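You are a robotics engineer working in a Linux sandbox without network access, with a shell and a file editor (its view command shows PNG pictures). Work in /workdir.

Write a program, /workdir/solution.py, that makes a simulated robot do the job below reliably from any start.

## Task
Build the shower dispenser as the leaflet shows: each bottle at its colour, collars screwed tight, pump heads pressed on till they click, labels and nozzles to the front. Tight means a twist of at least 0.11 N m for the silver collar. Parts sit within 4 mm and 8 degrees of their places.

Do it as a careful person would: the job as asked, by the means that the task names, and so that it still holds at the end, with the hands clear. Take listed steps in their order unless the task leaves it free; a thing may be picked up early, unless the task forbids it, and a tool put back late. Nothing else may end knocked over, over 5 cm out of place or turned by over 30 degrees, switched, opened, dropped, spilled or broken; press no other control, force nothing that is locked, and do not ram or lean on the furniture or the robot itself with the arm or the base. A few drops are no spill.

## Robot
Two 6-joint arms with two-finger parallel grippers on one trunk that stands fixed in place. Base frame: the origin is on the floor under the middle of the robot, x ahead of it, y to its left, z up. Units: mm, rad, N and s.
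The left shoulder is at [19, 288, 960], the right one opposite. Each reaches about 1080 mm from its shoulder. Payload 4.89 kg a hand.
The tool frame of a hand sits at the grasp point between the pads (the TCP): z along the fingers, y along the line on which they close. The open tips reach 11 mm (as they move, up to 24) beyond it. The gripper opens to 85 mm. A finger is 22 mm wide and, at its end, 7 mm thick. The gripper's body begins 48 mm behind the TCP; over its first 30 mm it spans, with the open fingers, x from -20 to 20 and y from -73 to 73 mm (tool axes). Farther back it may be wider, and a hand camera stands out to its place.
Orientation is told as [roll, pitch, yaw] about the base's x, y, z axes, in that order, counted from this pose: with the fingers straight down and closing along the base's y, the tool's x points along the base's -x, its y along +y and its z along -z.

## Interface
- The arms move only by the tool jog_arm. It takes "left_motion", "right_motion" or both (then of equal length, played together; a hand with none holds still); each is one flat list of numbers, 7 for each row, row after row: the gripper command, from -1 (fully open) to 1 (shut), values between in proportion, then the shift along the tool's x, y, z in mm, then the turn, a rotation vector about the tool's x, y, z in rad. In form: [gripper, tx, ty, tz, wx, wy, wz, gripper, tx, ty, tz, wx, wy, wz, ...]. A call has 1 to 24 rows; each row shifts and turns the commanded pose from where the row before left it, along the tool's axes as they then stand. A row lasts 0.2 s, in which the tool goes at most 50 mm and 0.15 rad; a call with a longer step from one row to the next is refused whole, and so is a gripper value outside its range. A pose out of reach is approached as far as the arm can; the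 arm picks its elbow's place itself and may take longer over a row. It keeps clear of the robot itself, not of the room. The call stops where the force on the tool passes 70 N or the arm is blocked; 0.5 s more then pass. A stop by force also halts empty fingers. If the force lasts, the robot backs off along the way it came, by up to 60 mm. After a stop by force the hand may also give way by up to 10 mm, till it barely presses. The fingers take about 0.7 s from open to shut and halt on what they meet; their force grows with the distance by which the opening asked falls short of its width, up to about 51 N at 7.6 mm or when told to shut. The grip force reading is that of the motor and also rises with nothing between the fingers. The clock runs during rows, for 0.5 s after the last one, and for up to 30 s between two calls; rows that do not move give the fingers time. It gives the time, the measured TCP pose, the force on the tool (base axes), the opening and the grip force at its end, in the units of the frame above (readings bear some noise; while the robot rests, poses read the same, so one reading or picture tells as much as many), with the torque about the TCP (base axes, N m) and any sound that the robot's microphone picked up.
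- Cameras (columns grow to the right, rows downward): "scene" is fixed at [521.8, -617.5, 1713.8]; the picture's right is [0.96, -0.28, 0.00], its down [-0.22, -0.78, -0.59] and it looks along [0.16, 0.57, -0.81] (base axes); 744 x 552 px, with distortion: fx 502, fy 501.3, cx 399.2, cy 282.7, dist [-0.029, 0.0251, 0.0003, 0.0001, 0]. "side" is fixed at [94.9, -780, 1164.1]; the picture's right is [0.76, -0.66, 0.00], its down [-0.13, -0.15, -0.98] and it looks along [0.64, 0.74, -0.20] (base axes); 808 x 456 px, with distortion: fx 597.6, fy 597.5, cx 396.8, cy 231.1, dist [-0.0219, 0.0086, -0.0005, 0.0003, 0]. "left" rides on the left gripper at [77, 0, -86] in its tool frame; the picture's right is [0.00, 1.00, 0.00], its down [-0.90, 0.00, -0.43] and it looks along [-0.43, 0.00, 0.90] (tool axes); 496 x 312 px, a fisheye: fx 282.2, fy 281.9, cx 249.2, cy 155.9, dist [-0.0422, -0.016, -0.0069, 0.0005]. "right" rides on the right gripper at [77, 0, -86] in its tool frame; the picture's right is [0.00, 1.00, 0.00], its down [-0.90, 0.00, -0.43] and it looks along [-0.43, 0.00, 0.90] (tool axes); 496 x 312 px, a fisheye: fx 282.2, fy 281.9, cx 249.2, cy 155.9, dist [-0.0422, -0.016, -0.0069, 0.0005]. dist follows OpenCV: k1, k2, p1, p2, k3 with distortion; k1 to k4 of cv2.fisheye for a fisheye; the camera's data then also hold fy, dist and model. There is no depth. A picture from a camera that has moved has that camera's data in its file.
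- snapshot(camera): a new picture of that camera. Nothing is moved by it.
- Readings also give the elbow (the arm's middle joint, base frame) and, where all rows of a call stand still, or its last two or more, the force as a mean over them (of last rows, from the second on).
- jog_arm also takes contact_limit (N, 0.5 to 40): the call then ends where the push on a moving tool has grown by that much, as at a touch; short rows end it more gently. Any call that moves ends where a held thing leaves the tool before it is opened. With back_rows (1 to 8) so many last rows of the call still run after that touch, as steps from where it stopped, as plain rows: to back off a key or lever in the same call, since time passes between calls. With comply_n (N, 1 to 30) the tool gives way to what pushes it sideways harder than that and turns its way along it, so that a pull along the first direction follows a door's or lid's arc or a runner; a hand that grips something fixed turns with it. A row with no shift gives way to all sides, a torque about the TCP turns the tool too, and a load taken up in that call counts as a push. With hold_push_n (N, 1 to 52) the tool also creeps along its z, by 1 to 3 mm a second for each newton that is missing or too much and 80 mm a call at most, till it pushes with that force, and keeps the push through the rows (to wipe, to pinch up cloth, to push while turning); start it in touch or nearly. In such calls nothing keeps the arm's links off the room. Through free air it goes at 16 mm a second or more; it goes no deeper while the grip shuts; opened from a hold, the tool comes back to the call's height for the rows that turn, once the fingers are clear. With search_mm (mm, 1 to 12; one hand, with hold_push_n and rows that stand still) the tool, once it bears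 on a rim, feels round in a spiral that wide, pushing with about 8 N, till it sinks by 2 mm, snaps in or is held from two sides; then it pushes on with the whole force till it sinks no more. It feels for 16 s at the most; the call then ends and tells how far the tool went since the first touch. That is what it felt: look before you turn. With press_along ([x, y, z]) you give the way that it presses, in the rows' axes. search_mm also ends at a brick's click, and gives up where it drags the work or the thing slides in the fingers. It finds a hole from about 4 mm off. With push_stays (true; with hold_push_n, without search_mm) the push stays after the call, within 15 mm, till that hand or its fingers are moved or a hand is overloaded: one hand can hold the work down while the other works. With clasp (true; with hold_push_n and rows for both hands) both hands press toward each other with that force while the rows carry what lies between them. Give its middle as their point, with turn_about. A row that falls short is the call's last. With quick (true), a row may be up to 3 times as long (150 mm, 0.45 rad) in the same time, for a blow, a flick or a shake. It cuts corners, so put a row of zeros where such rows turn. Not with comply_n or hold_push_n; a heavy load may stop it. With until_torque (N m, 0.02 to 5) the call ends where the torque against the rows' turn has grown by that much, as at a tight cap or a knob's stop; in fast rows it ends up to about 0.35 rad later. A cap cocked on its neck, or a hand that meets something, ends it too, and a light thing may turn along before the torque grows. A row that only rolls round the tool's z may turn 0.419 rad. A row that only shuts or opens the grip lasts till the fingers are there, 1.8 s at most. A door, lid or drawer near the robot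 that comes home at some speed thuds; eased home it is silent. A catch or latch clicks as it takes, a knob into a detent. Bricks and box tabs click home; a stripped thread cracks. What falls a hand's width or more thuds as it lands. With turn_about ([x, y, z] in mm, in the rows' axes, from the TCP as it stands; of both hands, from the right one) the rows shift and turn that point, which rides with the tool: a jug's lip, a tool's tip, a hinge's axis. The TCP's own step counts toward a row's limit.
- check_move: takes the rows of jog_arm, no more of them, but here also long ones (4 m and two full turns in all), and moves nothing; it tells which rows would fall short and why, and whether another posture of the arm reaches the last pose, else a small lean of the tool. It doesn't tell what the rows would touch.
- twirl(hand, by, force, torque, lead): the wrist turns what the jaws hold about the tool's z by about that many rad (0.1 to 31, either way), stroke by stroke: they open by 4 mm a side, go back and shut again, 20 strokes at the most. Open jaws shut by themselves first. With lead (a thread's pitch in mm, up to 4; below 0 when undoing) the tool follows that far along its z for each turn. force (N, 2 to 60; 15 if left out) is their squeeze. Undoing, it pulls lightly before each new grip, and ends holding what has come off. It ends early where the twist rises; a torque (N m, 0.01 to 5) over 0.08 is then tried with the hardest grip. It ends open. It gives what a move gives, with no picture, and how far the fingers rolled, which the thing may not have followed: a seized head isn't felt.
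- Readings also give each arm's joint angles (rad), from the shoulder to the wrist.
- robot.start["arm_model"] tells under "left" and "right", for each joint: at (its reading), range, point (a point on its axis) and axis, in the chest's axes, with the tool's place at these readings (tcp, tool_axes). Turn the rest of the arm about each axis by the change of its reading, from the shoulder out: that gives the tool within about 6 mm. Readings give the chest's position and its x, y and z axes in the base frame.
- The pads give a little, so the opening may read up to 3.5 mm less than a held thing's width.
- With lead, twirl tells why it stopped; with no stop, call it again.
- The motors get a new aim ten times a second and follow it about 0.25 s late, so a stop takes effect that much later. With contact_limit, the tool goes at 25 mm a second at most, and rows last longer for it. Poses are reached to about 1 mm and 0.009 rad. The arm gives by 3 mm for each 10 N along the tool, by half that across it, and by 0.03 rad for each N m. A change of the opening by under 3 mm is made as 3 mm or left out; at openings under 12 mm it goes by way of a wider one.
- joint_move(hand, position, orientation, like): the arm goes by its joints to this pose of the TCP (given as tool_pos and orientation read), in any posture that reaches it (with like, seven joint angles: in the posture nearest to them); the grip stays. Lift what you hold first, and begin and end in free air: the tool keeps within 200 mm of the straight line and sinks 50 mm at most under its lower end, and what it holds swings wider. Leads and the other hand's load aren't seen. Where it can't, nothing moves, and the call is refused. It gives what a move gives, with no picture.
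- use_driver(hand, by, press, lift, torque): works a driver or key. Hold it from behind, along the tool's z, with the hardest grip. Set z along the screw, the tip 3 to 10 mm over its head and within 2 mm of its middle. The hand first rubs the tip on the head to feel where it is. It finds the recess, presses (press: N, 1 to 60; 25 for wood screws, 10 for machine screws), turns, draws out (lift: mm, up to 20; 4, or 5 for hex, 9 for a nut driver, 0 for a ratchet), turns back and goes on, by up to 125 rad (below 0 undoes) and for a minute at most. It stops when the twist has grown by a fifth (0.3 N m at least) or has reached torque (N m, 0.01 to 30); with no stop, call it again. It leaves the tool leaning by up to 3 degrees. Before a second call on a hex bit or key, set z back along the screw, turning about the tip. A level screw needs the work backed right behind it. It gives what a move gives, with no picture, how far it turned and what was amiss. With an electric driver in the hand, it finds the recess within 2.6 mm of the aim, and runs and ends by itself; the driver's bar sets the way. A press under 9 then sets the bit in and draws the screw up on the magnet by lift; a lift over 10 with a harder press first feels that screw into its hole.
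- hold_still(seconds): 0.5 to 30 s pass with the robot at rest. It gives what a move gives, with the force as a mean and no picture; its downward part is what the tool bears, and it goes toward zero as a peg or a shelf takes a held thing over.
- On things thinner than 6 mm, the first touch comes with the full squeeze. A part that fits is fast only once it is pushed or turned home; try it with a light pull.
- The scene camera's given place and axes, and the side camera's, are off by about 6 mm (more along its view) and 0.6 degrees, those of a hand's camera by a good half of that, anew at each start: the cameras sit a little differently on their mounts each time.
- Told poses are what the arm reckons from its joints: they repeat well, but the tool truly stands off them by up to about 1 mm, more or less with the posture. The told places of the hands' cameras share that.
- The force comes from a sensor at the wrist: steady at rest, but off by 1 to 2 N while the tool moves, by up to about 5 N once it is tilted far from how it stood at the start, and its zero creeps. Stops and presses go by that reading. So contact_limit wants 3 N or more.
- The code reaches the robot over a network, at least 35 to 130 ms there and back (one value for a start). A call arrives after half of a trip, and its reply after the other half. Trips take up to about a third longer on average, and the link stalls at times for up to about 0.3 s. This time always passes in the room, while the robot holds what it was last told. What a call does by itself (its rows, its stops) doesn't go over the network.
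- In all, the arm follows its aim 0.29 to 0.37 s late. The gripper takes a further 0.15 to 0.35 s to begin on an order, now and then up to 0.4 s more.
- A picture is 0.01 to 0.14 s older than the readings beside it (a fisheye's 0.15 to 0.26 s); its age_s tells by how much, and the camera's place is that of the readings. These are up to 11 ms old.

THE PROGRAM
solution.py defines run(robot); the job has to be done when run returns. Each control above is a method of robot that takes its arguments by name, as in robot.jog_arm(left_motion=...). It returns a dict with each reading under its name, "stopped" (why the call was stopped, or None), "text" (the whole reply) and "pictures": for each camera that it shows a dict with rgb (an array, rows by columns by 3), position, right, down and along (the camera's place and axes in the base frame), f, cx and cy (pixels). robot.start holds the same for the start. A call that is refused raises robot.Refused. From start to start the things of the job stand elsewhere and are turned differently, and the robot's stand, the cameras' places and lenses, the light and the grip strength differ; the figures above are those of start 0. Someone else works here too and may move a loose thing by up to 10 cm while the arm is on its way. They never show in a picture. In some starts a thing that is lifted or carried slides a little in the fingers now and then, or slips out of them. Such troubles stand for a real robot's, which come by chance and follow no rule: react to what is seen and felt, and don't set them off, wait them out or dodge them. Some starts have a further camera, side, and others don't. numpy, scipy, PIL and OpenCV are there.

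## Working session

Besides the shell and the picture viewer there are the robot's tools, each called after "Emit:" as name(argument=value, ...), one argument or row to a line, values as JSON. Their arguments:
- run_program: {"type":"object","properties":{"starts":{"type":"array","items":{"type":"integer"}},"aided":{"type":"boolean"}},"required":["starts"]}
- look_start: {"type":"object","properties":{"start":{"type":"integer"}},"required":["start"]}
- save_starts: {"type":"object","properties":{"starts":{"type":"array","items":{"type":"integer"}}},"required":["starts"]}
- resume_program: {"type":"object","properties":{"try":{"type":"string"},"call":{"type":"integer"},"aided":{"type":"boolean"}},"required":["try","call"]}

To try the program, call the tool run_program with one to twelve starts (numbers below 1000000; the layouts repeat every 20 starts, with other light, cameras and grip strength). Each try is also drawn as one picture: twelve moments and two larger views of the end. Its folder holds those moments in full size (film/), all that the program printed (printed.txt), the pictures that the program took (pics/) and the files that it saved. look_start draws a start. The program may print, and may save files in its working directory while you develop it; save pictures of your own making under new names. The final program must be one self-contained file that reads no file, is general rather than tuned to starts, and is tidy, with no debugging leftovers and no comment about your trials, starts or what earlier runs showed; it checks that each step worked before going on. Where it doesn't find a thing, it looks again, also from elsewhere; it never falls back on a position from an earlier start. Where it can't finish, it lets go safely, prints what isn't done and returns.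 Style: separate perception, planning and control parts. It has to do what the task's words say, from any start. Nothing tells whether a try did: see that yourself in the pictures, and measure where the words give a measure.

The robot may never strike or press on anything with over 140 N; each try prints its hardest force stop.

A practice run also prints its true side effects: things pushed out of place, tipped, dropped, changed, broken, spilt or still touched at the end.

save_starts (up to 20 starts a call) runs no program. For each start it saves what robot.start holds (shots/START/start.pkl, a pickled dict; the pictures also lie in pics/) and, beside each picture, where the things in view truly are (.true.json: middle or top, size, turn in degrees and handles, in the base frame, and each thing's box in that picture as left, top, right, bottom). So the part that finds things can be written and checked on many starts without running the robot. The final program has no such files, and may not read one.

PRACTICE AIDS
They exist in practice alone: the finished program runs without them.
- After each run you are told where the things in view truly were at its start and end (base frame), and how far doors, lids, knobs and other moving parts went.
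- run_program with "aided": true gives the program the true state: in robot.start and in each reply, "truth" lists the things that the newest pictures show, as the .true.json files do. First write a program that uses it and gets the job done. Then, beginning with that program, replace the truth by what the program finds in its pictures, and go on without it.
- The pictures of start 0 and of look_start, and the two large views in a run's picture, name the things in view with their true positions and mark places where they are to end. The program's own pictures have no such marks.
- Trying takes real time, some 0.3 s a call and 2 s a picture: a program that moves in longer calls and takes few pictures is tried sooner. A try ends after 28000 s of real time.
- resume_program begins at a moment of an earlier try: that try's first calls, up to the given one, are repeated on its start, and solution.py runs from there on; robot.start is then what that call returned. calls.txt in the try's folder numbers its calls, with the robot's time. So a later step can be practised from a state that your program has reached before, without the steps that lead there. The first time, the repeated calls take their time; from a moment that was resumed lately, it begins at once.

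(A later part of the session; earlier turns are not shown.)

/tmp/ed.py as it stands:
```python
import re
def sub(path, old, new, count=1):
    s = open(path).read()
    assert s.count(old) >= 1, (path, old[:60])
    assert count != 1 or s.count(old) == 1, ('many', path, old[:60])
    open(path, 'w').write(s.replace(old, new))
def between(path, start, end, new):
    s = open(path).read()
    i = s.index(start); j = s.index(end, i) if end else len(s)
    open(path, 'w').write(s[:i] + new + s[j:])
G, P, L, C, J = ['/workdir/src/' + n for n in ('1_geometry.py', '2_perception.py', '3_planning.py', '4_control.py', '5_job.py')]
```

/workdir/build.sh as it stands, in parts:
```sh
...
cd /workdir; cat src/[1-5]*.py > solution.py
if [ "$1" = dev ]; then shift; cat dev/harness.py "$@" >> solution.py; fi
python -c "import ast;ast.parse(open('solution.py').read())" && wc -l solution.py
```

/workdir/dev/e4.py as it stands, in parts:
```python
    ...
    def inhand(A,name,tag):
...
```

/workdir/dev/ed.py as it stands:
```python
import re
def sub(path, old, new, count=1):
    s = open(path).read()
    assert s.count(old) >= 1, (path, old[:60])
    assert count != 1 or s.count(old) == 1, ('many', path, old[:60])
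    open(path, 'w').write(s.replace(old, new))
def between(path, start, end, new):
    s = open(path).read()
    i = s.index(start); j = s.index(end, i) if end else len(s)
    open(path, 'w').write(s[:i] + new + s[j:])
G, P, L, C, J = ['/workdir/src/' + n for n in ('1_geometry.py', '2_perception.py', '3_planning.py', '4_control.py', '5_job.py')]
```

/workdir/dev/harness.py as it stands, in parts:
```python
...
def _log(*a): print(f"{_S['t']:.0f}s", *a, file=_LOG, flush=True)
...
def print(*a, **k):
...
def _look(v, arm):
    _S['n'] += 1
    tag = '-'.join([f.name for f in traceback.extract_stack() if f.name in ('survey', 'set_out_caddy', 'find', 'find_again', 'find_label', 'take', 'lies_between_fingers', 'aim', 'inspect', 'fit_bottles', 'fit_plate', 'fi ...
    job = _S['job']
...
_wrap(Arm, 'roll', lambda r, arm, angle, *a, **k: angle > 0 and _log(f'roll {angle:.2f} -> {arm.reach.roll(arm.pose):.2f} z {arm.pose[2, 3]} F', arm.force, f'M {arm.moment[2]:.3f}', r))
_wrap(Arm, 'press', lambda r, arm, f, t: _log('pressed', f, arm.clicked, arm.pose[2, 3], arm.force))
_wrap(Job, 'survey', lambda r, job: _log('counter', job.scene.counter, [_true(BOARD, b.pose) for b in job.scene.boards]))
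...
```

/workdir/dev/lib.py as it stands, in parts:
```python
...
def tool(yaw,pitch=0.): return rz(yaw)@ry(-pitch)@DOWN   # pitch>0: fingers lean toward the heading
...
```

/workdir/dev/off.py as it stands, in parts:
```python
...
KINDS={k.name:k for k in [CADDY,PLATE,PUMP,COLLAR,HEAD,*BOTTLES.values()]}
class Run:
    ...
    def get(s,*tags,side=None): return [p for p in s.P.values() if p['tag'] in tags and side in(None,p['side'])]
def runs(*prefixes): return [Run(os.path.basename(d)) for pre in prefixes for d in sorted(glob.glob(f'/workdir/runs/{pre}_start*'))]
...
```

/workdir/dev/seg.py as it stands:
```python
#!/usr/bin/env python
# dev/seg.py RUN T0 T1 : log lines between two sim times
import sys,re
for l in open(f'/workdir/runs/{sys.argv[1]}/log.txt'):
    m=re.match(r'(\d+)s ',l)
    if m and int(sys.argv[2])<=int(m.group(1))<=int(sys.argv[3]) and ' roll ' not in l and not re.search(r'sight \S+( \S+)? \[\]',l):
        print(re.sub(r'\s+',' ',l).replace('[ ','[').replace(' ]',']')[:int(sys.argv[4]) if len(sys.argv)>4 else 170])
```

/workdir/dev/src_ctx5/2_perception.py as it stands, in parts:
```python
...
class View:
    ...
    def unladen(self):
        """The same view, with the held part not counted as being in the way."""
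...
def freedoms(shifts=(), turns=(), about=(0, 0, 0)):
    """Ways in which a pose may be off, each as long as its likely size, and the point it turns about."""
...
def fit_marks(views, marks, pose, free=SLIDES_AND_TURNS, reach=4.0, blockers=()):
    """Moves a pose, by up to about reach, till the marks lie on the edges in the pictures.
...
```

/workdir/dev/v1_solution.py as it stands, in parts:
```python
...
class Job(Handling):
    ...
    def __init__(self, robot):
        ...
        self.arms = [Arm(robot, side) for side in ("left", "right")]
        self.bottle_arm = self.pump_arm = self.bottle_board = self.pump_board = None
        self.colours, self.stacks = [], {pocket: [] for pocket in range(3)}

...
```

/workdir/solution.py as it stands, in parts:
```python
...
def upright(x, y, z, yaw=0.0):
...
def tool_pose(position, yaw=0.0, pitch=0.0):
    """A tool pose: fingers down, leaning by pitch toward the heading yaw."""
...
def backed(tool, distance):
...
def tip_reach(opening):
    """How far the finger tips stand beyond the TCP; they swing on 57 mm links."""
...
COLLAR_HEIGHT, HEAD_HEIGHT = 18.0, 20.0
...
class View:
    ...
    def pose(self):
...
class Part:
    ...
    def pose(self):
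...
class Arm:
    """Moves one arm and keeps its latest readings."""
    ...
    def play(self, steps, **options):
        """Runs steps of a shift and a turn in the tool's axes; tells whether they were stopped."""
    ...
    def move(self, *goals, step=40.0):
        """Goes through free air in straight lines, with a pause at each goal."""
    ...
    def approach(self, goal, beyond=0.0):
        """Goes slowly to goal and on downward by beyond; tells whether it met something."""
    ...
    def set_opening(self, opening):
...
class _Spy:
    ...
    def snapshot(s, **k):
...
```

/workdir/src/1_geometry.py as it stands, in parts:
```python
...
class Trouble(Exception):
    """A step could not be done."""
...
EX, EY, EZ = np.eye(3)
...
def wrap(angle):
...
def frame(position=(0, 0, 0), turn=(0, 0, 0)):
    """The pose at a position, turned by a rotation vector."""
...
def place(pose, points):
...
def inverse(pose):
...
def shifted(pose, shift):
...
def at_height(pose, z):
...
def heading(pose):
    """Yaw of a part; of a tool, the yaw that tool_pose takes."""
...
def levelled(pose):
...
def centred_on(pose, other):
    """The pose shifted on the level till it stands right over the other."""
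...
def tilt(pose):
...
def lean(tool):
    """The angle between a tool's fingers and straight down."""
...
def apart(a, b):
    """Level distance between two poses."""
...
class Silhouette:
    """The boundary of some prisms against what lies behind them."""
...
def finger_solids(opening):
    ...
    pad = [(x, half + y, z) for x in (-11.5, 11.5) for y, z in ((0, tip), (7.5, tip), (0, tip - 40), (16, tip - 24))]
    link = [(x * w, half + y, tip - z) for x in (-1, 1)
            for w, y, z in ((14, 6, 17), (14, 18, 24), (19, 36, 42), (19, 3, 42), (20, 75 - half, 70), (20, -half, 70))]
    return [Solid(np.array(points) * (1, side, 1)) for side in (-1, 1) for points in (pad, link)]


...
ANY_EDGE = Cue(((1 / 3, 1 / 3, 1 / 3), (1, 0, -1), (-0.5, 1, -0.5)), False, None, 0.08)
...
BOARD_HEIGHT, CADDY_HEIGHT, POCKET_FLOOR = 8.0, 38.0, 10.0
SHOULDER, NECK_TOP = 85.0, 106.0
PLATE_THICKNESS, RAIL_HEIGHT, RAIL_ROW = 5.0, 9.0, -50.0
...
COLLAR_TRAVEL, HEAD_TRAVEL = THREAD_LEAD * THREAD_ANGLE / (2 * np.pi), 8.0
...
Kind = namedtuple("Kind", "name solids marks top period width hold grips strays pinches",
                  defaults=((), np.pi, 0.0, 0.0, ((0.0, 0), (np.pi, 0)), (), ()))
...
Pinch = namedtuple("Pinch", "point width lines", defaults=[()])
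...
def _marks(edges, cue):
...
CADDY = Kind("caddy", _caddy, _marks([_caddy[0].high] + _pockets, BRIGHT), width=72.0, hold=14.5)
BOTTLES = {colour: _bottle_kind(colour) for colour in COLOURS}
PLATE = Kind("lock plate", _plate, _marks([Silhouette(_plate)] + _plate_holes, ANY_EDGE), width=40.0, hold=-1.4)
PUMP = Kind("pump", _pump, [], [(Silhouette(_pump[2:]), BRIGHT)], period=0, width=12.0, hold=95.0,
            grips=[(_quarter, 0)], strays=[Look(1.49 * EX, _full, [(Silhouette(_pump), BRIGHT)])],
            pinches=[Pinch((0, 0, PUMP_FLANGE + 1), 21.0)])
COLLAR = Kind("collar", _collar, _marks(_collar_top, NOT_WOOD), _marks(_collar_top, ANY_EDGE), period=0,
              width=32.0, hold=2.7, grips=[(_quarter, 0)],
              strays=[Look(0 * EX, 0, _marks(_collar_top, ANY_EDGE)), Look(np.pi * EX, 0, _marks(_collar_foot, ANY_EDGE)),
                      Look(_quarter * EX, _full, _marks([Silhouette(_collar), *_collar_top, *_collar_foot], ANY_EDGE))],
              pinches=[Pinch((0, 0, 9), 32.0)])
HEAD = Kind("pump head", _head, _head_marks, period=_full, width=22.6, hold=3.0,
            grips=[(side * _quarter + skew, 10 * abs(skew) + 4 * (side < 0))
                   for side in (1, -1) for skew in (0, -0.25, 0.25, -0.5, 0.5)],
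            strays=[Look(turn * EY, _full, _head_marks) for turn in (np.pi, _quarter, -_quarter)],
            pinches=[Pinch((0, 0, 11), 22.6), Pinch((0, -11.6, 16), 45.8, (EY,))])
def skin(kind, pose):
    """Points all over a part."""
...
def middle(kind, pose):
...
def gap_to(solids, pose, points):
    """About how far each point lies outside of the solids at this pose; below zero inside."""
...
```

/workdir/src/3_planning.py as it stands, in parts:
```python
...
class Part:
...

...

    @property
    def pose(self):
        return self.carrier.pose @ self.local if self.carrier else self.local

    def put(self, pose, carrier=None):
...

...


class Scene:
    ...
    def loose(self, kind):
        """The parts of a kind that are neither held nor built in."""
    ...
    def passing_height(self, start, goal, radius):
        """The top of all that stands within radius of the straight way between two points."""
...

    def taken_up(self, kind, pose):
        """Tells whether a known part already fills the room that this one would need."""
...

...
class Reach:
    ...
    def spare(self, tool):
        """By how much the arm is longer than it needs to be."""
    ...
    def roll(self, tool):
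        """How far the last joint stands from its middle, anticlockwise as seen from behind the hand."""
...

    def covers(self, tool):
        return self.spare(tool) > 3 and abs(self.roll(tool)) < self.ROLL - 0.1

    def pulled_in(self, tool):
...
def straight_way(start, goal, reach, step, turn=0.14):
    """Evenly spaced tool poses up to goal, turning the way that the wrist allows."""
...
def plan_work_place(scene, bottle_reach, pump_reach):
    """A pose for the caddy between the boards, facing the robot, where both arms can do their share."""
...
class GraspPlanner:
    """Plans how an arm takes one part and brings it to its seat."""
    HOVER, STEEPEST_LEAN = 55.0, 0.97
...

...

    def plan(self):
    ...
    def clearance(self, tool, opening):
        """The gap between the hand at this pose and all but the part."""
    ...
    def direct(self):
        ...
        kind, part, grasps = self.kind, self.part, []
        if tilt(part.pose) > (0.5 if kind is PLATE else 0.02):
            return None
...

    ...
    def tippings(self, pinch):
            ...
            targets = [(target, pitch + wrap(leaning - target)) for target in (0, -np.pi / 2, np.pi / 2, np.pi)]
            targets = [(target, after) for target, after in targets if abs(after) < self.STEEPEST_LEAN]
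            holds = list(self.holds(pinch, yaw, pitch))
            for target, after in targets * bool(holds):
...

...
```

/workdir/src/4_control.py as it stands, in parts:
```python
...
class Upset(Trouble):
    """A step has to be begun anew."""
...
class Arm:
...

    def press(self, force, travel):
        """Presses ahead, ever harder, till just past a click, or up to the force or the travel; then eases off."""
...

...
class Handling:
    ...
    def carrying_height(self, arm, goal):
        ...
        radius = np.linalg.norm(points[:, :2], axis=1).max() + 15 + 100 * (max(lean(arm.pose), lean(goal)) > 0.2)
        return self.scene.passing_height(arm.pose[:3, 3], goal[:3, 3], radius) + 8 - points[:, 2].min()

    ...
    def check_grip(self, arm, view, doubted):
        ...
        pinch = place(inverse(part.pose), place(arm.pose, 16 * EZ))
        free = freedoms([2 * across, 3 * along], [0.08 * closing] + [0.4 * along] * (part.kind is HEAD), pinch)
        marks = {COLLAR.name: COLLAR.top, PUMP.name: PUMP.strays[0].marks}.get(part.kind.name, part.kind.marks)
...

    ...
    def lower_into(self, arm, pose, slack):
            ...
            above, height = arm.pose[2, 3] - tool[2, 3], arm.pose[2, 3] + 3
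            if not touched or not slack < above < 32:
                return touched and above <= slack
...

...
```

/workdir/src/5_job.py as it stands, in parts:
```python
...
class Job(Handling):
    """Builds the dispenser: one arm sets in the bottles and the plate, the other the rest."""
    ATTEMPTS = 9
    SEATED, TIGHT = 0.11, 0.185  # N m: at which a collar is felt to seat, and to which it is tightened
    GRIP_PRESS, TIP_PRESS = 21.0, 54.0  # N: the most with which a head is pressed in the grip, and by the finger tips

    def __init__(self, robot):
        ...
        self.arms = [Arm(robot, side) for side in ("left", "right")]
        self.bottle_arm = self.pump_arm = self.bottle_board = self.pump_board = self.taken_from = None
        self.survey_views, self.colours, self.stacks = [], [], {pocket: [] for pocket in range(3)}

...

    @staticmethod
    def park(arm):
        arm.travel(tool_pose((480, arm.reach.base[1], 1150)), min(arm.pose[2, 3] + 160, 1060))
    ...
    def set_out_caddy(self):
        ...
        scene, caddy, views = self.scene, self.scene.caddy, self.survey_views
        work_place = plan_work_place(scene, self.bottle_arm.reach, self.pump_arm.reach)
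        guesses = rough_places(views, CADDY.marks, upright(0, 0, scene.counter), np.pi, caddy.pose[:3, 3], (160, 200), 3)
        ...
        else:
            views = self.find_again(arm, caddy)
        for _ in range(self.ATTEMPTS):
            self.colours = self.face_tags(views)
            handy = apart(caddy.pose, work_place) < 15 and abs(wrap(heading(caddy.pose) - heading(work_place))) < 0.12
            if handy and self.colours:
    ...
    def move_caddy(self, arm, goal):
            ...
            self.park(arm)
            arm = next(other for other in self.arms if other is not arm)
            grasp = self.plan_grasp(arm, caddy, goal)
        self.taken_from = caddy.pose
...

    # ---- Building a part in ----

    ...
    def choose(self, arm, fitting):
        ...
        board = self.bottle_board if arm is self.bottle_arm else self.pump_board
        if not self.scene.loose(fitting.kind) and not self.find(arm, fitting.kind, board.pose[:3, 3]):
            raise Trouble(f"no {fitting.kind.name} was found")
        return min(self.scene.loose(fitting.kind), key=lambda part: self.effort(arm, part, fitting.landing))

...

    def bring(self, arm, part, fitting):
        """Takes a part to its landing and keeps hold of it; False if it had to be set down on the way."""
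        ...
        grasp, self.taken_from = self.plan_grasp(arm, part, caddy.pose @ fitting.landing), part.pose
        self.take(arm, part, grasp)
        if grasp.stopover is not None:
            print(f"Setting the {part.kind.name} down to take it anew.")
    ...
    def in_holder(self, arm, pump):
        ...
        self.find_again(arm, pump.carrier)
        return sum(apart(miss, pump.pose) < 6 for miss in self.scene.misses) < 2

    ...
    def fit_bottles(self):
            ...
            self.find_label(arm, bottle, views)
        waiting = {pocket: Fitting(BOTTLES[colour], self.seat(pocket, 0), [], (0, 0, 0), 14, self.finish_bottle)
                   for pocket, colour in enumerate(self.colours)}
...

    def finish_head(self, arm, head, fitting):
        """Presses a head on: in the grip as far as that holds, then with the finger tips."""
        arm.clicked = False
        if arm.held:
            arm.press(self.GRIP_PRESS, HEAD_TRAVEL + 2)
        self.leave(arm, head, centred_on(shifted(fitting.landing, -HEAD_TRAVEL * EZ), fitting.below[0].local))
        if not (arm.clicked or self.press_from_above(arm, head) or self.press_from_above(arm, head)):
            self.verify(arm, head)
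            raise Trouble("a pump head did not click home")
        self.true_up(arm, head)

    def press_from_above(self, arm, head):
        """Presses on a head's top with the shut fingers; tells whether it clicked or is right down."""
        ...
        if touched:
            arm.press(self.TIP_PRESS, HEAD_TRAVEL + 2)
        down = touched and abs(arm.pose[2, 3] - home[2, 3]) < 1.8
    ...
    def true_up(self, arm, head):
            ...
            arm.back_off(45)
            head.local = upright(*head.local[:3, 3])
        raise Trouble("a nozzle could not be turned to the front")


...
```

```bash
cd /workdir && python dev/seg.py 017_start74 935 980; python dev/seg.py 017_start65 700 760; python - <<'EOF'
exec(open('/workdir/dev/off.py').read())
for r in runs('017','013','011','009'):
    p=r[max(r.P)]
    print(r.name,[(x['name'][-6:],x['tilt']) for x in p['truth'] if 'size' in x and x['tilt']>1 and x['centre'][2]>890])
EOF
```

```text
937s #97 refit pump head sup 0.94 n99 d [-0.8 -0.9 0.] -0.9 err [0.6 0.1 0.1 0.3 0.] 
941s #98 refit pump head sup 0.90 n100 d [0.1 -0.3 0.] 0.4 err [0.7 -0.2 0.1 0.8 0.] 
943s took pump head w 22.4 yaw -66 lean 0 cost 10 at [616.5 -298.7 875.6] 
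948s #99 refit caddy sup 0.99 n112 d [0.2 -0.3 0.] 0.2 err [0.3 -0.1 0.1 -0.4 0.] 
948s #99 refit collar top sup 0.86 n72 d [-2.3 -1.1 0.] 0.0 err [0.4 -0.1 0.1 -0. 0.] 
948s #99 grip pump head w 22.4 sup 1 d [0. 0. 0.] [-0. -0. -2.6] after err [0.2 0.4 1.9 -0.1 7.] 
952s lowered pump head True off [0.5 0.7 -2.2] F [0.3 0.6 -0.6] 
958s heard snap 
960s pressed 21.0 True 997.7 [0.1 0.2 -0.9] 
968s #100 refit caddy sup 0.95 n71 d [0.5 1. 0.] -0.1 err [0.7 0.9 0.1 -0.5 0.] 
968s #100 refit pump head top sup 0.76 n96 d [-0.1 -1.7 0.] -2.2 err [-0.6 -0.4 2.1 -2.7 6.] 
968s #100 seated pump head err [-0.6 -0.4 2.1 -2.7 6.] 
968s PRINT The dispenser is built. 
702s #67 refit pump head sup 0.89 n101 d [-0.4 0.6 0.] -0.2 err [-0.2 1.1 0.3 0.2 0.] 
706s #68 refit pump head sup 0.89 n100 d [-0. 0.1 0.] 0.5 err [-0.2 1.2 0.3 0.6 0.] 
708s took pump head w 22.4 yaw 88 lean 0 cost 14 at [516.1 -252.6 875.9] 
712s #69 refit caddy sup 0.98 n111 d [0.2 0.1 0.] 0.2 err [0. 0.5 0.3 0.3 0.] 
712s #69 refit collar top sup 0.72 n66 d [-1.5 -0.1 0.] 0.0 err [0.9 0.3 0.3 0. 0.] 
712s #69 grip pump head w 22.4 sup 1 d [0. -0. 0.] [0. -0. 2.] after err [0.7 -0.3 1.3 -0.8 5.] 
717s lowered pump head True off [0.4 0.1 -0.4] F [0.7 -0.5 -0.2] 
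724s pressed 21.0 False 1002.0 [0.7 -0.8 1.] 
732s FEEL caught at [-0. 0.2 4.7] [0. -0.5 0.6] 
738s heard snap 
740s pressed 54.0 True 1012.0 [1.1 -0.2 1.3] 
745s #70 refit caddy sup 0.97 n69 d [0.2 0.4 0.] -0.1 err [0.3 0.8 0.3 0.2 0.] 
745s #70 refit pump head top sup 0.90 n82 d [-0.7 -2.3 0.] 0.5 err [-0.1 -0.6 0.3 -0.3 0.] 
745s #70 seated pump head err [-0.1 -0.6 0.3 -0.3 0.] 
745s PRINT The dispenser is built. 
017_start59 []
017_start62 []
017_start64 []
017_start65 []
017_start67 []
017_start68 []
017_start69 []
017_start70 []
017_start71 []
017_start72 []
017_start73 []
017_start74 [('p head', 6)]
013_start34 []
013_start44 []
013_start51 []
013_start53 []
013_start54 [('p head', 2)]
013_start55 []
013_start56 []
013_start57 []
011_start34 []
011_start44 [('p head', 5)]
011_start46 []
011_start47 []
011_start50 [('p head', 2)]
011_start51 []
009_start41 []
009_start42 []
009_start43 [('p head', 3), ('p head', 2)]
009_start44 []
009_start45 [('p head', 3)]
009_start46 [('bottle', 14), ('bottle', 15), ('bottle', 14), (' plate', 15)]
009_start47 []
009_start48 []
009_start49 []
009_start50 []
```

```bash
cd /workdir && cat > dev/slides2.py <<'EOF'
exec(open('/workdir/dev/off.py').read())
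KEY={'pump':'white pump','pump head':'head','lock plate':'plate','collar':'collar'}
def held_cases(*pre):
    for r in runs(*pre):
        for p in r.P.values():
            if p['held'] and p['tag'].endswith('aim') and p['truth']:
                name,T=p['held']; key=KEY.get(name,name.split()[0])
                xs=[x for x in p['truth'] if key in x['name'] and 'size' in x and 'board' not in x['name']]
                if not xs: continue
                x=min(xs,key=lambda x:np.linalg.norm(np.array(x['centre'])-middle(KINDS[name],T)))
                d=(np.array(x['centre'])-middle(KINDS[name],T))
                if np.linalg.norm(d)>40: continue
                spin=np.degrees(wrap(np.radians(x['yaw'])-heading(T))); per=np.degrees(KINDS[name].period) or 1e-9
                yield r,p,name,T,d@p['tool'][:3,:3],(spin+per/2)%per-per/2,x['tilt']
if __name__=='__main__':
    n={}
    for r,p,name,T,d,spin,tl in held_cases(*sys.argv[1:]):
        k=name.split()[-1]; n[k]=n.get(k,0)+1
        if abs(d[0])>1.8 or abs(d[2])>2.2 or abs(spin)>3.5 or tl>3: print(r.name,p['n'],name,'true-believed (tool axes)',d.round(1),f'spin {spin:.0f} tilt {tl}')
    print(n)
EOF
python dev/slides2.py 009 011 017
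```

```text
009_start41 58 collar true-believed (tool axes) [-1.8  0.4 -0.3] spin -0 tilt 0
009_start44 48 pump true-believed (tool axes) [-2.  -1.2 -0.9] spin 0 tilt 1
009_start44 56 collar true-believed (tool axes) [-1.9 -0.5 -0.7] spin -0 tilt 1
009_start44 62 collar true-believed (tool axes) [-1.8 -0.4 -0.7] spin 0 tilt 1
009_start44 65 pump head true-believed (tool axes) [-0.5 -2.1 -1.4] spin 9 tilt 1
009_start45 25 orange bottle true-believed (tool axes) [ 0.8 -0.2  2.6] spin -1 tilt 0
009_start45 29 purple bottle true-believed (tool axes) [-0.2  0.2  2.4] spin -0 tilt 1
009_start45 69 pump head true-believed (tool axes) [-0.  -0.  -0.4] spin -1 tilt 4
009_start49 51 pump true-believed (tool axes) [-2.5 -1.1  0.3] spin 0 tilt 0
009_start49 55 collar true-believed (tool axes) [-2.4  0.1  0. ] spin -0 tilt 0
011_start34 22 green bottle true-believed (tool axes) [2.3 0.7 1. ] spin -1 tilt 0
011_start34 26 orange bottle true-believed (tool axes) [1.5 0.7 3.2] spin 0 tilt 0
011_start44 52 collar true-believed (tool axes) [-2.3 -0.8 -0.4] spin -0 tilt 1
011_start44 55 collar true-believed (tool axes) [-2.9 -0.2 -0.4] spin 0 tilt 0
011_start44 59 collar true-believed (tool axes) [-2.2 -0.7 -0.5] spin 0 tilt 0
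011_start44 65 pump head true-believed (tool axes) [-1.8 -0.  -1. ] spin 1 tilt 0
011_start44 95 pump head true-believed (tool axes) [-2.  -1.  -1.4] spin 9 tilt 2
011_start44 99 pump head true-believed (tool axes) [-1.8 -1.3 -2. ] spin 9 tilt 1
011_start44 112 pump head true-believed (tool axes) [-1.5 -0.2 -5.7] spin 3 tilt 5
011_start46 33 lock plate true-believed (tool axes) [ 0.2  0.1 -2.3] spin -0 tilt 1
011_start50 52 collar true-believed (tool axes) [-2.4 -0.1 -0.2] spin 0 tilt 0
017_start59 27 orange bottle true-believed (tool axes) [1.3 0.2 2.3] spin -1 tilt 1
017_start59 31 purple bottle true-believed (tool axes) [1.  0.  6.6] spin 0 tilt 2
017_start59 35 purple bottle true-believed (tool axes) [-0.1 -0.5  6.6] spin -0 tilt 1
017_start59 71 pump head true-believed (tool axes) [-0.2 -1.8 -1. ] spin 8 tilt 1
017_start62 25 orange bottle true-believed (tool axes) [ 1.8 -0.4  6.2] spin -0 tilt 0
017_start62 29 purple bottle true-believed (tool axes) [1.7 0.1 2.5] spin 1 tilt 0
017_start62 33 lock plate true-believed (tool axes) [2.3 0.1 0.4] spin 0 tilt 0
017_start62 65 pump head true-believed (tool axes) [ 0.4 -1.5  0.2] spin 7 tilt 1
017_start64 29 orange bottle true-believed (tool axes) [-0.5  0.1  3.8] spin 0 tilt 0
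017_start64 61 pump head true-believed (tool axes) [-0.5 -2.2 -1.3] spin 10 tilt 2
017_start65 69 pump head true-believed (tool axes) [ 0.2  0.9 -1.1] spin -1 tilt 5
017_start67 60 pump true-believed (tool axes) [-1.9 -1.3 -0.2] spin -0 tilt 2
017_start67 67 collar true-believed (tool axes) [-0.4 -0.4 -2.8] spin -0 tilt 0
017_start68 23 green bottle true-believed (tool axes) [0.3 0.4 4.3] spin 0 tilt 0
017_start68 31 purple bottle true-believed (tool axes) [-0.4  0.3  4.3] spin -0 tilt 0
017_start70 21 green bottle true-believed (tool axes) [1.2 0.3 2.2] spin -1 tilt 0
017_start72 49 pump true-believed (tool axes) [-2.  -0.2  0.8] spin -0 tilt 0
017_start72 53 collar true-believed (tool axes) [-0.9 -0.1 -2.7] spin -0 tilt 0
017_start72 62 pump head true-believed (tool axes) [-1.4 -1.7 -0.6] spin 10 tilt 1
017_start72 83 pump head true-believed (tool axes) [-2.1 -0.2 -1.5] spin -0 tilt 3
017_start73 32 purple bottle true-believed (tool axes) [ 1.8 -0.3  1.8] spin 0 tilt 0
017_start74 26 orange bottle true-believed (tool axes) [-1.9  0.1 17.3] spin -0 tilt 0
017_start74 30 orange bottle true-believed (tool axes) [-1.4 -0.5 19.4] spin 0 tilt 1
017_start74 34 orange bottle true-believed (tool axes) [-1.6  0.5 19.6] spin -0 tilt 0
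017_start74 55 orange bottle true-believed (tool axes) [ 0.  -0.3  5.7] spin -0 tilt 0
017_start74 59 purple bottle true-believed (tool axes) [0.8 0.2 5.4] spin 0 tilt 0
017_start74 99 pump head true-believed (tool axes) [-0.3  1.6 -0.7] spin 3 tilt 7
{'bottle': 85, 'plate': 26, 'pump': 72, 'collar': 73, 'head': 71}
```

```bash
cd /workdir
tail -9 runs/017_start74/calls.txt; cat src/[1-5]*.py > solution.py; cat >> solution.py <<'EOF'

def run(robot):
    arm = Arm(robot, 'right'); arm.command = None
    def show(tag):
        t = robot.snapshot(camera='right')['truth']; t = t['things'] if isinstance(t, dict) else t
        print(tag, arm.pose[:3, 3].round(1), arm.force, [(x['centre'], x['yaw'], x['tilt']) for x in t if 'head' in x['name'] and x['centre'][1] < -40])
    arm.set_opening(0); show('start')
    home = upright(660.3, -63.4, 968, np.radians(-102)) @ tool_pose((0, 0, HEAD_HEIGHT + tip_reach(0)), np.pi / 2)
    arm.move(backed(home, 22)); arm.approach(home, beyond=3.0); show('touch')
    for i in range(6):
        arm.play([(0, 0, 2.5, 0, 0, 0)]); show(i)
    arm.play([(0, 0, -15, 0, 0, 0), (0, 0, -20, 0, 0, 0), np.zeros(6)]); show('end')
EOF
```

```text
463 958.1 s jog_arm
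464 959.0 s jog_arm
465 960.1 s jog_arm
466 961.4 s jog_arm
467 963.0 s jog_arm
468 967.9 s jog_arm
469 968.0 s snapshot
470 969.5 s jog_arm
471 974.0 s jog_arm
```

Emit:
resume_program(
  try="017_start74",
  call=467,
  aided=true,
)

```text
start 74: the program crashed; ended at 963 s after 0 calls; force stops 0; side effects: none; picture: runs/018_start74/film.png
truly, at the start (base frame, mm): dispenser caddy middle [684.0, -26.0, 857.0], turned 47.0 degrees; green shampoo bottle middle [724.0, 190.0, 899.0], turned -94.0 degrees; white pump middle [754.0, -227.0, 906.0], turned -93.0 degrees; purple conditioner bottle middle [718.0, 364.0, 899.0], turned 59.0 degrees; white pump middle [749.0, -307.0, 906.0], turned -93.0 degrees; orange body wash bottle middle [729.0, 270.0, 899.0], turned -94.0 degrees; white pump middle [744.0, -387.0, 906.0], turned -93.0 degrees; black lock plate middle [639.0, 276.0, 857.0], turned -94.0 degrees; silver collar middle [697.0, -223.0, 855.0], turned -93.0 degrees; black pump head middle [634.0, -219.0, 856.0], turned -165.0 degrees; silver collar middle [692.0, -303.0, 855.0], turned -93.0 degrees; black pump head middle [618.0, -287.0, 856.0], turned 176.0 degrees; silver collar middle [688.0, -383.0, 855.0], turned -93.0 degrees; black pump head middle [622.0, -377.0, 856.0], turned -141.0 degrees; pump board middle [687.0, -303.0, 878.0], turned -93.0 degrees; bottle board middle [689.0, 273.0, 846.0], turned -94.0 degrees
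truly, at the end (base frame, mm): dispenser caddy middle [672.0, -4.0, 857.0], turned -102.0 degrees; green shampoo bottle middle [685.0, 55.0, 901.0], turned -105.0 degrees; white pump middle [685.0, 55.0, 921.0], turned -114.0 degrees; purple conditioner bottle middle [673.0, -4.0, 901.0], turned -105.0 degrees; white pump middle [673.0, -4.0, 921.0], turned -112.0 degrees; orange body wash bottle middle [659.0, -63.0, 901.0], turned -104.0 degrees; white pump middle [660.0, -64.0, 921.0], turned -108.0 degrees; black lock plate middle [672.0, -3.0, 935.0], turned -103.0 degrees; silver collar middle [685.0, 55.0, 950.0], turned -104.0 degrees; black pump head middle [674.0, 57.0, 978.0], turned -102.0 degrees; silver collar middle [673.0, -4.0, 950.0], turned -106.0 degrees; black pump head middle [649.0, -61.0, 978.0], turned -102.0 degrees; silver collar middle [659.0, -63.0, 950.0], turned -107.0 degrees; black pump head middle [662.0, -1.0, 978.0], turned -101.0 degrees; shower dispenser leaflet middle [909.0, -66.0, 971.0], turned -90.0 degrees; pump board middle [683.0, -305.0, 878.0], turned -93.0 degrees
truly, parts that move: make-up drawer slides from 0 (shut) to 360 (open) mm: 0 at the start, 0 to 0 on the way, 0 at the end; UV steriliser start button slides from 0 (shut) to 2 (open) mm: -0 at the start, -0 to -0 on the way, -0 at the end; UV steriliser lid turns from 0 (shut) to 105 (open) degrees: -0 at the start, -0 to -0 on the way, -0 at the end; wax pot's bail turns from 0 (shut) to 180 (open) degrees: -0 at the start, -0 to -0 on the way, -0 at the end; steamer nozzle turns from 0 (shut) to 30 (open) degrees: -0 at the start, -0 to -0 on the way, -0 at the end; nail drawer slides from 0 (shut) to 360 (open) mm: 0 at the start, 0 to 0 on the way, 0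 at the end
Traceback (most recent call last):
  File "solution.py", line 1897, in run
    arm = Arm(robot, 'right'); arm.command = None
  File "solution.py", line 1171, in __init__
    self.camera = Camera(robot.start["pictures"][side], self.pose)
                         ~~~~~~~~~~~~~~~~~~~~~~~^^^^^^
KeyError: 'right'
```

```bash
cd /workdir && sed -i "s/^    arm = Arm(robot, 'right'); arm.command = None/    robot.start['pictures'] = robot.snapshot(camera='right')['pictures']; arm = Arm(robot, 'right'); arm.command = None/" solution.py
```

```text
(no output)
```

Emit:
resume_program(
  try="017_start74",
  call=467,
  aided=true,
)

```text
start 74: the program ran to its end; ended at 977 s after 20 calls; force stops 0; side effects: none; picture: runs/019_start74/film.png
truly, at the start (base frame, mm): dispenser caddy middle [684.0, -26.0, 857.0], turned 47.0 degrees; green shampoo bottle middle [724.0, 190.0, 899.0], turned -94.0 degrees; white pump middle [754.0, -227.0, 906.0], turned -93.0 degrees; purple conditioner bottle middle [718.0, 364.0, 899.0], turned 59.0 degrees; white pump middle [749.0, -307.0, 906.0], turned -93.0 degrees; orange body wash bottle middle [729.0, 270.0, 899.0], turned -94.0 degrees; white pump middle [744.0, -387.0, 906.0], turned -93.0 degrees; black lock plate middle [639.0, 276.0, 857.0], turned -94.0 degrees; silver collar middle [697.0, -223.0, 855.0], turned -93.0 degrees; black pump head middle [634.0, -219.0, 856.0], turned -165.0 degrees; silver collar middle [692.0, -303.0, 855.0], turned -93.0 degrees; black pump head middle [618.0, -287.0, 856.0], turned 176.0 degrees; silver collar middle [688.0, -383.0, 855.0], turned -93.0 degrees; black pump head middle [622.0, -377.0, 856.0], turned -141.0 degrees; pump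 board middle [687.0, -303.0, 878.0], turned -93.0 degrees; bottle board middle [689.0, 273.0, 846.0], turned -94.0 degrees
truly, at the end (base frame, mm): dispenser caddy middle [672.0, -4.0, 857.0], turned -102.0 degrees; green shampoo bottle middle [685.0, 55.0, 901.0], turned -105.0 degrees; white pump middle [685.0, 55.0, 921.0], turned -114.0 degrees; purple conditioner bottle middle [673.0, -4.0, 901.0], turned -105.0 degrees; white pump middle [673.0, -4.0, 921.0], turned -112.0 degrees; orange body wash bottle middle [660.0, -63.0, 901.0], turned -104.0 degrees; white pump middle [660.0, -62.0, 921.0], turned -108.0 degrees; black lock plate middle [672.0, -3.0, 935.0], turned -103.0 degrees; silver collar middle [685.0, 55.0, 950.0], turned -104.0 degrees; black pump head middle [674.0, 57.0, 978.0], turned -102.0 degrees; silver collar middle [673.0, -4.0, 950.0], turned -106.0 degrees; black pump head middle [649.0, -60.0, 978.0], turned -102.0 degrees; silver collar middle [660.0, -63.0, 950.0], turned -107.0 degrees; black pump head middle [662.0, -1.0, 978.0], turned -101.0 degrees; shower dispenser leaflet middle [909.0, -66.0, 971.0], turned -90.0 degrees; pump board middle [683.0, -305.0, 878.0], turned -93.0 degrees
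start [ 659.6  -63.2 1022.9] [-0.1  0.6 -0.6] [([649.0, -61.0, 978.0], -102.0, 6)]
touch [ 660.7  -63.6 1012.7] [ 0.3 -0.1  0.7] [([649.0, -61.0, 979.0], -102.0, 3)]
0 [ 660.9  -63.7 1012.6] [0.4 0.3 3.5] [([649.0, -61.0, 979.0], -102.0, 3)]
1 [ 661.2  -63.6 1012.2] [ 0.  -0.2  9.3] [([649.0, -60.0, 979.0], -102.0, 2)]
2 [ 661.2  -63.6 1011.8] [-0.7 -0.5 13.1] [([649.0, -60.0, 978.0], -102.0, 1)]
3 [ 661.   -63.1 1011.5] [-0.3 -1.3 17. ] [([649.0, -60.0, 978.0], -102.0, 0)]
4 [ 661.1  -63.4 1011.2] [-0.1 -0.4 20.4] [([649.0, -60.0, 978.0], -102.0, 0)]
5 [ 661.6  -63.2 1011.1] [-1.  -0.7 25. ] [([650.0, -60.0, 978.0], -102.0, 0)]
end [ 660.7  -63.8 1032.9] [ 0.2  0.3 -0.8] [([649.0, -60.0, 978.0], -102.0, 0)]
```

```bash
cd /workdir && cat > dev/inhand.py <<'EOF'
exec(open('/workdir/dev/slides2.py').read().split("if __name__")[0])
res={}
for r,p,name,T,d,spin,tl in held_cases('011','013','017'):
    kind=KINDS[name]; tool=p['tool']; across,closing,along=tool[:3,:3].T
    if lean(tool)>.1: continue
    pinch=place(inverse(T),place(tool,16*EZ)); marks={'collar':COLLAR.top,'pump':PUMP.strays[0].marks}.get(name,kind.marks)
    row=[d[0],d[2],spin,tl]
    spinf=[0.4*along]*(kind is HEAD)
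    for free in (freedoms([2*across,3*along],[.08*closing]+spinf,pinch),freedoms([2*across],[.08*closing]+spinf,pinch),freedoms([2*across],spinf or [1e-3*along],pinch)):
        f=fit_marks([p['v'].unladen()],marks,T,free,reach=6.0)
        e=(middle(kind,f.pose)-middle(kind,T))@tool[:3,:3]
        row+=[e[0]-d[0],f.support,np.degrees(wrap(heading(f.pose)-heading(T)))-spin]
    res.setdefault(name.split()[-1],[]).append(row)
for k,v in res.items():
    v=np.array(v); print(k,len(v),'raw lateral: mean %.2f sd %.2f max %.1f'%(v[:,0].mean(),v[:,0].std(),np.abs(v[:,0]).max()))
    for i,n in enumerate(('across+along+tilt','across+tilt','across')):
        e,s,a=v[:,4+3*i:7+3*i].T; ok=s>.6
        print(f'   {n:18s} good {ok.mean():.2f} mean {e[ok].mean():.2f} sd {e[ok].std():.2f} max {np.abs(e[ok]).max():.1f}', f'spin max {np.abs(a[ok]).max():.1f} sd {a[ok].std():.1f}' if k=='head' else '') if ok.any() else print('   none')
pickle.dump(res,open('/tmp/inhand.pkl','wb'))
EOF
timeout 570 python dev/inhand.py
```

```text
bottle 80 raw lateral: mean 0.40 sd 0.83 max 2.3
   across+along+tilt  good 0.46 mean -0.42 sd 0.90 max 2.5 
   across+tilt        good 0.31 mean -0.24 sd 0.96 max 2.1 
   across             good 0.24 mean -0.29 sd 0.95 max 2.2 
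plate 23 raw lateral: mean 0.55 sd 0.58 max 2.3
   across+along+tilt  good 0.87 mean -0.01 sd 0.83 max 2.4 
   across+tilt        good 0.61 mean -0.69 sd 0.69 max 2.5 
   across             good 0.83 mean -0.66 sd 0.67 max 2.5 
pump 67 raw lateral: mean -0.76 sd 0.65 max 2.0
   none
   none
   none
collar 73 raw lateral: mean -0.42 sd 0.78 max 2.9
   across+along+tilt  good 1.00 mean -1.41 sd 1.36 max 4.1 
   across+tilt        good 1.00 mean -0.27 sd 0.82 max 2.7 
   across             good 0.89 mean -0.02 sd 0.78 max 3.2 
head 65 raw lateral: mean -0.31 sd 0.72 max 2.1
   across+along+tilt  good 0.97 mean -1.16 sd 1.03 max 3.1 spin max 2.9 sd 0.6
   across+tilt        good 0.97 mean -0.24 sd 0.65 max 1.8 spin max 2.8 sd 0.7
   across             good 0.63 mean 0.14 sd 0.61 max 1.3 spin max 2.4 sd 0.6
```

```bash
cd /workdir && python - <<'EOF'
exec(open('dev/ed.py').read())
# gripper body
sub(G, '''    link = [(x * w, half + y, tip - z) for x in (-1, 1)
            for w, y, z in ((14, 6, 17), (14, 18, 24), (19, 36, 42), (19, 3, 42), (20, 75 - half, 70), (20, -half, 70))]''',
'''    link = [(x * w, y, tip - z) for x in (-1, 1)
            for w, y, z in ((14, half + 6, 17), (14, half + 18, 24), (19, half + 36, 42), (19, half + 3, 42),
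                            (20, 75, 70), (20, 0, 70), (20, 62 + half / 4, 120), (20, 0, 120))]''')
sub(G, '''PLATE = Kind("lock plate", _plate, _marks([Silhouette(_plate)] + _plate_holes, ANY_EDGE), width=40.0, hold=-1.4)''',
'''PLATE = Kind("lock plate", _plate, _marks([Silhouette(_plate)] + _plate_holes, ANY_EDGE), width=40.0, hold=-1.4,
             pinches=[Pinch((0, 0, PLATE_THICKNESS), 40.0, (EY,))])''')
# press
between(C, '    def press(self, force, travel):', '    @property\n    def roll_left', '''    def press(self, travel, force, after_click=0.0):
        """Presses ahead ever harder, up to the travel or the force, which a click lowers; then eases off."""
        start, unloaded, asked, gone, push = self.pose, self.force, 0.0, 0.0, 0.0
        while push < (after_click if self.clicked else force) and gone < travel and asked - gone < 42:
            if self.play([(0, 0, 2.5, 0, 0, 0)]):
                return
            asked, gone, push = asked + 2.5, (inverse(start) @ self.pose)[2, 3], (unloaded - self.force) @ start[:3, 2]
        self.play([(0, 0, gone - asked, 0, 0, 0), np.zeros(6)])

    def drag(self, goal):
        """Pulls what the fingers grip slowly over the counter, as far toward goal as it goes with ease."""
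        self.play(self._steps(straight_way(self.pose, goal, self.reach, 5.0, 0.04) + [goal] * 2), contact_limit=20.0)

''')
sub(C, "        return self.scene.passing_height(arm.pose[:3, 3], goal[:3, 3], radius) + 8 - points[:, 2].min()",
"""        margin = 22 if arm.held.kind in BOTTLES.values() else 8  # the heavy bottles may slide down in the fingers
        return self.scene.passing_height(arm.pose[:3, 3], goal[:3, 3], radius) + margin - points[:, 2].min()""")
sub(C, "        free = freedoms([2 * across, 3 * along], [0.08 * closing] + [0.4 * along] * (part.kind is HEAD), pinch)",
"""        free = freedoms([2 * across] + [3 * along] * (part.kind not in (COLLAR, HEAD)),
                        [0.08 * closing] + [0.4 * along] * (part.kind is HEAD), pinch)""")
sub(C, "if not touched or not slack < above < 32:", "if not touched or not slack < above < slack + 24:")
# planner without a seat
sub(L, '''    """Plans how an arm takes one part and brings it to its seat."""''', '''    """Plans how an arm takes one part and brings it to its seat; with no seat, to a stopover on its board."""''')
sub(L, "        if tilt(part.pose) > (0.5 if kind is PLATE else 0.02):", "        if self.seat is None or tilt(part.pose) > (0.5 if kind is PLATE else 0.02):")
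sub(L, '''            targets = [(target, after) for target, after in targets if abs(after) < self.STEEPEST_LEAN]''',
'''            targets = [(target, after) for target, after in targets if abs(after) < self.STEEPEST_LEAN
                       and not (self.kind is PUMP and target == 0 and self.seat is None)]''')
# job
sub(J, "    GRIP_PRESS, TIP_PRESS = 21.0, 54.0  # N: the most with which a head is pressed in the grip, and by the finger tips",
"    GRIP_PRESS, TIP_PRESS = 21.0, 54.0  # N: the most with which a head is pressed in the grip, and by the finger tips\n    LEVEL_PRESS = 21.0  # N: with which a head that has clicked is set level")
sub(J, "self.bottle_board = self.pump_board = self.taken_from = None", "self.bottle_board = self.pump_board = None\n        self.work_place = self.taken_from = None")
sub(J, "        work_place = plan_work_place(", "        work_place = self.work_place = plan_work_place(")
sub(J, "    # ---- Building a part in ----", '''    def slide_caddy(self, goal):
        """Slides the caddy to a goal with all that is in it; a bottle in it serves as the handle."""
        caddy = self.scene.caddy
        bottles = [stack[0] for stack in self.stacks.values() if stack]
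        handle = min(bottles, key=lambda bottle: apart(bottle.pose, caddy.pose), default=caddy)
        width, height = handle.kind.width, POCKET_FLOOR + SHOULDER - 11 if bottles else CADDY.hold
        along = place(inverse(caddy.pose), handle.pose[:3, 3])[0]
        arm, grip = max(product(self.arms, [tool_pose((along, 0, height + tip_reach(width)), turn) for turn in (0, np.pi)]),
                        key=lambda option: min(option[0].reach.ease(pose @ option[1]) for pose in (caddy.pose, goal)))
        self.park(self.other(arm))
        arm.set_opening(width + 18)
        self.go(arm, backed(caddy.pose @ grip, 80))
        if self.confirm(arm.look(), caddy) and not arm.approach(caddy.pose @ grip):
            arm.set_opening(0)
            arm.drag(goal @ grip)
            caddy.put(at_height(levelled(arm.pose @ inverse(grip)), self.scene.counter))
            arm.set_opening(width + 18)
        arm.back_off(80)
        self.find_again(arm, caddy)
        self.park(arm)

    def make_room(self):
        """Slides the caddy back from a part that has fallen against its front; False if it already stands back."""
        caddy, stood_back = self.scene.caddy, self.work_place @ frame(self.ROOM * EY)
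        if apart(caddy.pose, stood_back) < 20:
            return False
        print("Sliding the caddy back to make room.")
        self.slide_caddy(stood_back)
        return True

    def out_of_reach(self, arm, fitting):
        """Tells whether the caddy has strayed so far that the arm can't bring a part in over its landing."""
        caddy = self.scene.caddy.pose
        over = caddy @ tool_pose((fitting.landing[0, 3], 0, 150 + max(fitting.kind.hold, 35)))
        return apart(caddy, self.work_place) > 15 and arm.reach.spare(over) < 4

    # ---- Building a part in ----''')
sub(J, "    ATTEMPTS = 9\n", "    ATTEMPTS, ROOM = 12, 70.0\n")
sub(J, '''    @staticmethod
    def park(arm):''', '''    def other(self, arm):
        return self.arms[arm is self.arms[0]]

    @staticmethod
    def park(arm):''')
sub(J, "            arm = next(other for other in self.arms if other is not arm)\n", "            arm = self.other(arm)\n")
sub(J, '''        if not self.scene.loose(fitting.kind) and not self.find(arm, fitting.kind, board.pose[:3, 3]):
            raise Trouble(f"no {fitting.kind.name} was found")
''', '''        if not (self.scene.loose(fitting.kind) or self.find(arm, fitting.kind, board.pose[:3, 3])
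                or self.make_room() and self.find(arm, fitting.kind, self.work_place[:3, 3])):
            raise Trouble(f"no {fitting.kind.name} was found")
''')
between(J, '    def bring(self, arm, part, fitting):', '        self.take(arm, part, grasp)\n        if grasp.stopover', '''    def prepare(self, arm, part, fitting):
        """Plans a part's grasp, with the caddy slid into reach; None if the caddy had to be slid away from the part."""
        caddy, points = self.scene.caddy, skin(part.kind, part.pose)
        far = self.out_of_reach(arm, fitting)
        in_the_way = far and part.pose[2, 3] < caddy.pose[2, 3] + NECK_TOP and gap_to(CADDY.solids, self.work_place, points).min() < 10
        if far and not in_the_way:
            print("Sliding the caddy into reach.")
            self.slide_caddy(self.work_place)
        planner = GraspPlanner(self.scene, arm.reach, part, None if in_the_way else caddy.pose @ fitting.landing)
        grasp, (along, ahead, up) = planner.plan(), place(inverse(caddy.pose), part.middle)
        cramped = grasp is None or planner.clearance(grasp.pose @ grasp.grip, grasp.opening) < 0 or self.scene.missed(part) > 1
        if cramped and abs(along) < 130 and -110 < ahead < -30 and up < SHOULDER and self.make_room():
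            return None
        if grasp is None:
            raise Trouble(f"the {part.kind.name} or its place can't be got at")
        return grasp

    def bring(self, arm, part, fitting):
        """Takes a part to its landing and keeps hold of it; False if it has only been moved or freed for that."""
        caddy, grasp, self.taken_from = self.scene.caddy, self.prepare(arm, part, fitting), part.pose
        if grasp is None:
            return False
''')
sub(J, '''            self.find_again(arm, caddy)
        self.check_grip(arm, view, doubted)''', '''            self.find_again(arm, caddy)
        if self.out_of_reach(arm, fitting):
            raise Upset("the caddy has been moved out of reach")
        self.check_grip(arm, view, doubted)''')
sub(J, "        return sum(apart(miss, pump.pose) < 6 for miss in self.scene.misses) < 2", "        return self.scene.missed(pump) < 2")
sub(L, '''    def taken_up(self, kind, pose):''', '''    def missed(self, part):
        """How many grasps have come to nothing where a part is."""
        points = skin(part.kind, part.pose)[:, :2]
        return sum(np.linalg.norm(points - miss[:2, 3], axis=1).min() < 15 for miss in self.misses)

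    def taken_up(self, kind, pose):''')
sub(L, '''    def covers(self, tool):
        return self.spare(tool) > 3 and abs(self.roll(tool)) < self.ROLL - 0.1
''', '''    def ease(self, tool):
        """How easily the arm gets to a pose; below zero, not at all."""
        return min(self.spare(tool) - 3, 100 * (self.ROLL - 0.1 - abs(self.roll(tool))))

    def covers(self, tool):
        return self.ease(tool) > 0
''')
sub(J, "[], (0, 0, 0), 14, self.finish_bottle)", "[], (0, 0, 0), 24, self.finish_bottle)")
between(J, '    def finish_head(self, arm, head, fitting):', '    def press_from_above', '''    def finish_head(self, arm, head, fitting):
        """Presses a head on: in the grip as far as that holds, then with the finger tips, which also sets it level."""
        arm.clicked = False
        if arm.held:
            arm.press(HEAD_TRAVEL + 2, self.GRIP_PRESS)
        self.leave(arm, head, centred_on(shifted(fitting.landing, -HEAD_TRAVEL * EZ), fitting.below[0].local))
        if not (self.press_from_above(arm, head) or self.verify(arm, head) and self.press_from_above(arm, head)):
            raise Trouble("a pump head did not click home")
        self.true_up(arm, head)

''')
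sub(J, "            arm.press(self.TIP_PRESS, HEAD_TRAVEL + 2)", "            arm.press(HEAD_TRAVEL + 2, self.TIP_PRESS, self.LEVEL_PRESS)")
sub(J, '''            head.local = upright(*head.local[:3, 3])
''', '''            head.local = upright(*head.local[:3, 3])
            self.press_from_above(arm, head)
''')
s=open('dev/harness.py').read()
s=s.replace("lambda r, arm, f, t: _log('pressed', f,","lambda r, arm, t, f, *a: _log('pressed', f,")
s=s.replace("'examine', 'true_up')","'examine', 'true_up', 'slide_caddy')")
open('dev/harness.py','w').write(s)
EOF
./build.sh dev; grep -n "def press_from_above" -A 14 src/5_job.py
```

```text
2056 solution.py
471:    def press_from_above(self, arm, head):
472-        """Presses on a head's top with the shut fingers; tells whether it clicked or is right down."""
473-        home = head.pose @ tool_pose((0, 0, HEAD_HEIGHT + tip_reach(0)), np.pi / 2)
474-        self.go(arm, backed(home, HEAD_TRAVEL + 14))
475-        arm.set_opening(0)
476-        touched = arm.approach(home, beyond=3.0)
477-        if touched:
478-            arm.press(HEAD_TRAVEL + 2, self.TIP_PRESS, self.LEVEL_PRESS)
479-        down = touched and abs(arm.pose[2, 3] - home[2, 3]) < 1.8
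480-        arm.move(backed(home, HEAD_TRAVEL + 14), step=20.0)
481-        return arm.clicked or down
482-
483-    def true_up(self, arm, head):
484-        """Looks where a seated head's nozzle points, and turns it to the front if it is off."""
485-        for _ in range(4):
```

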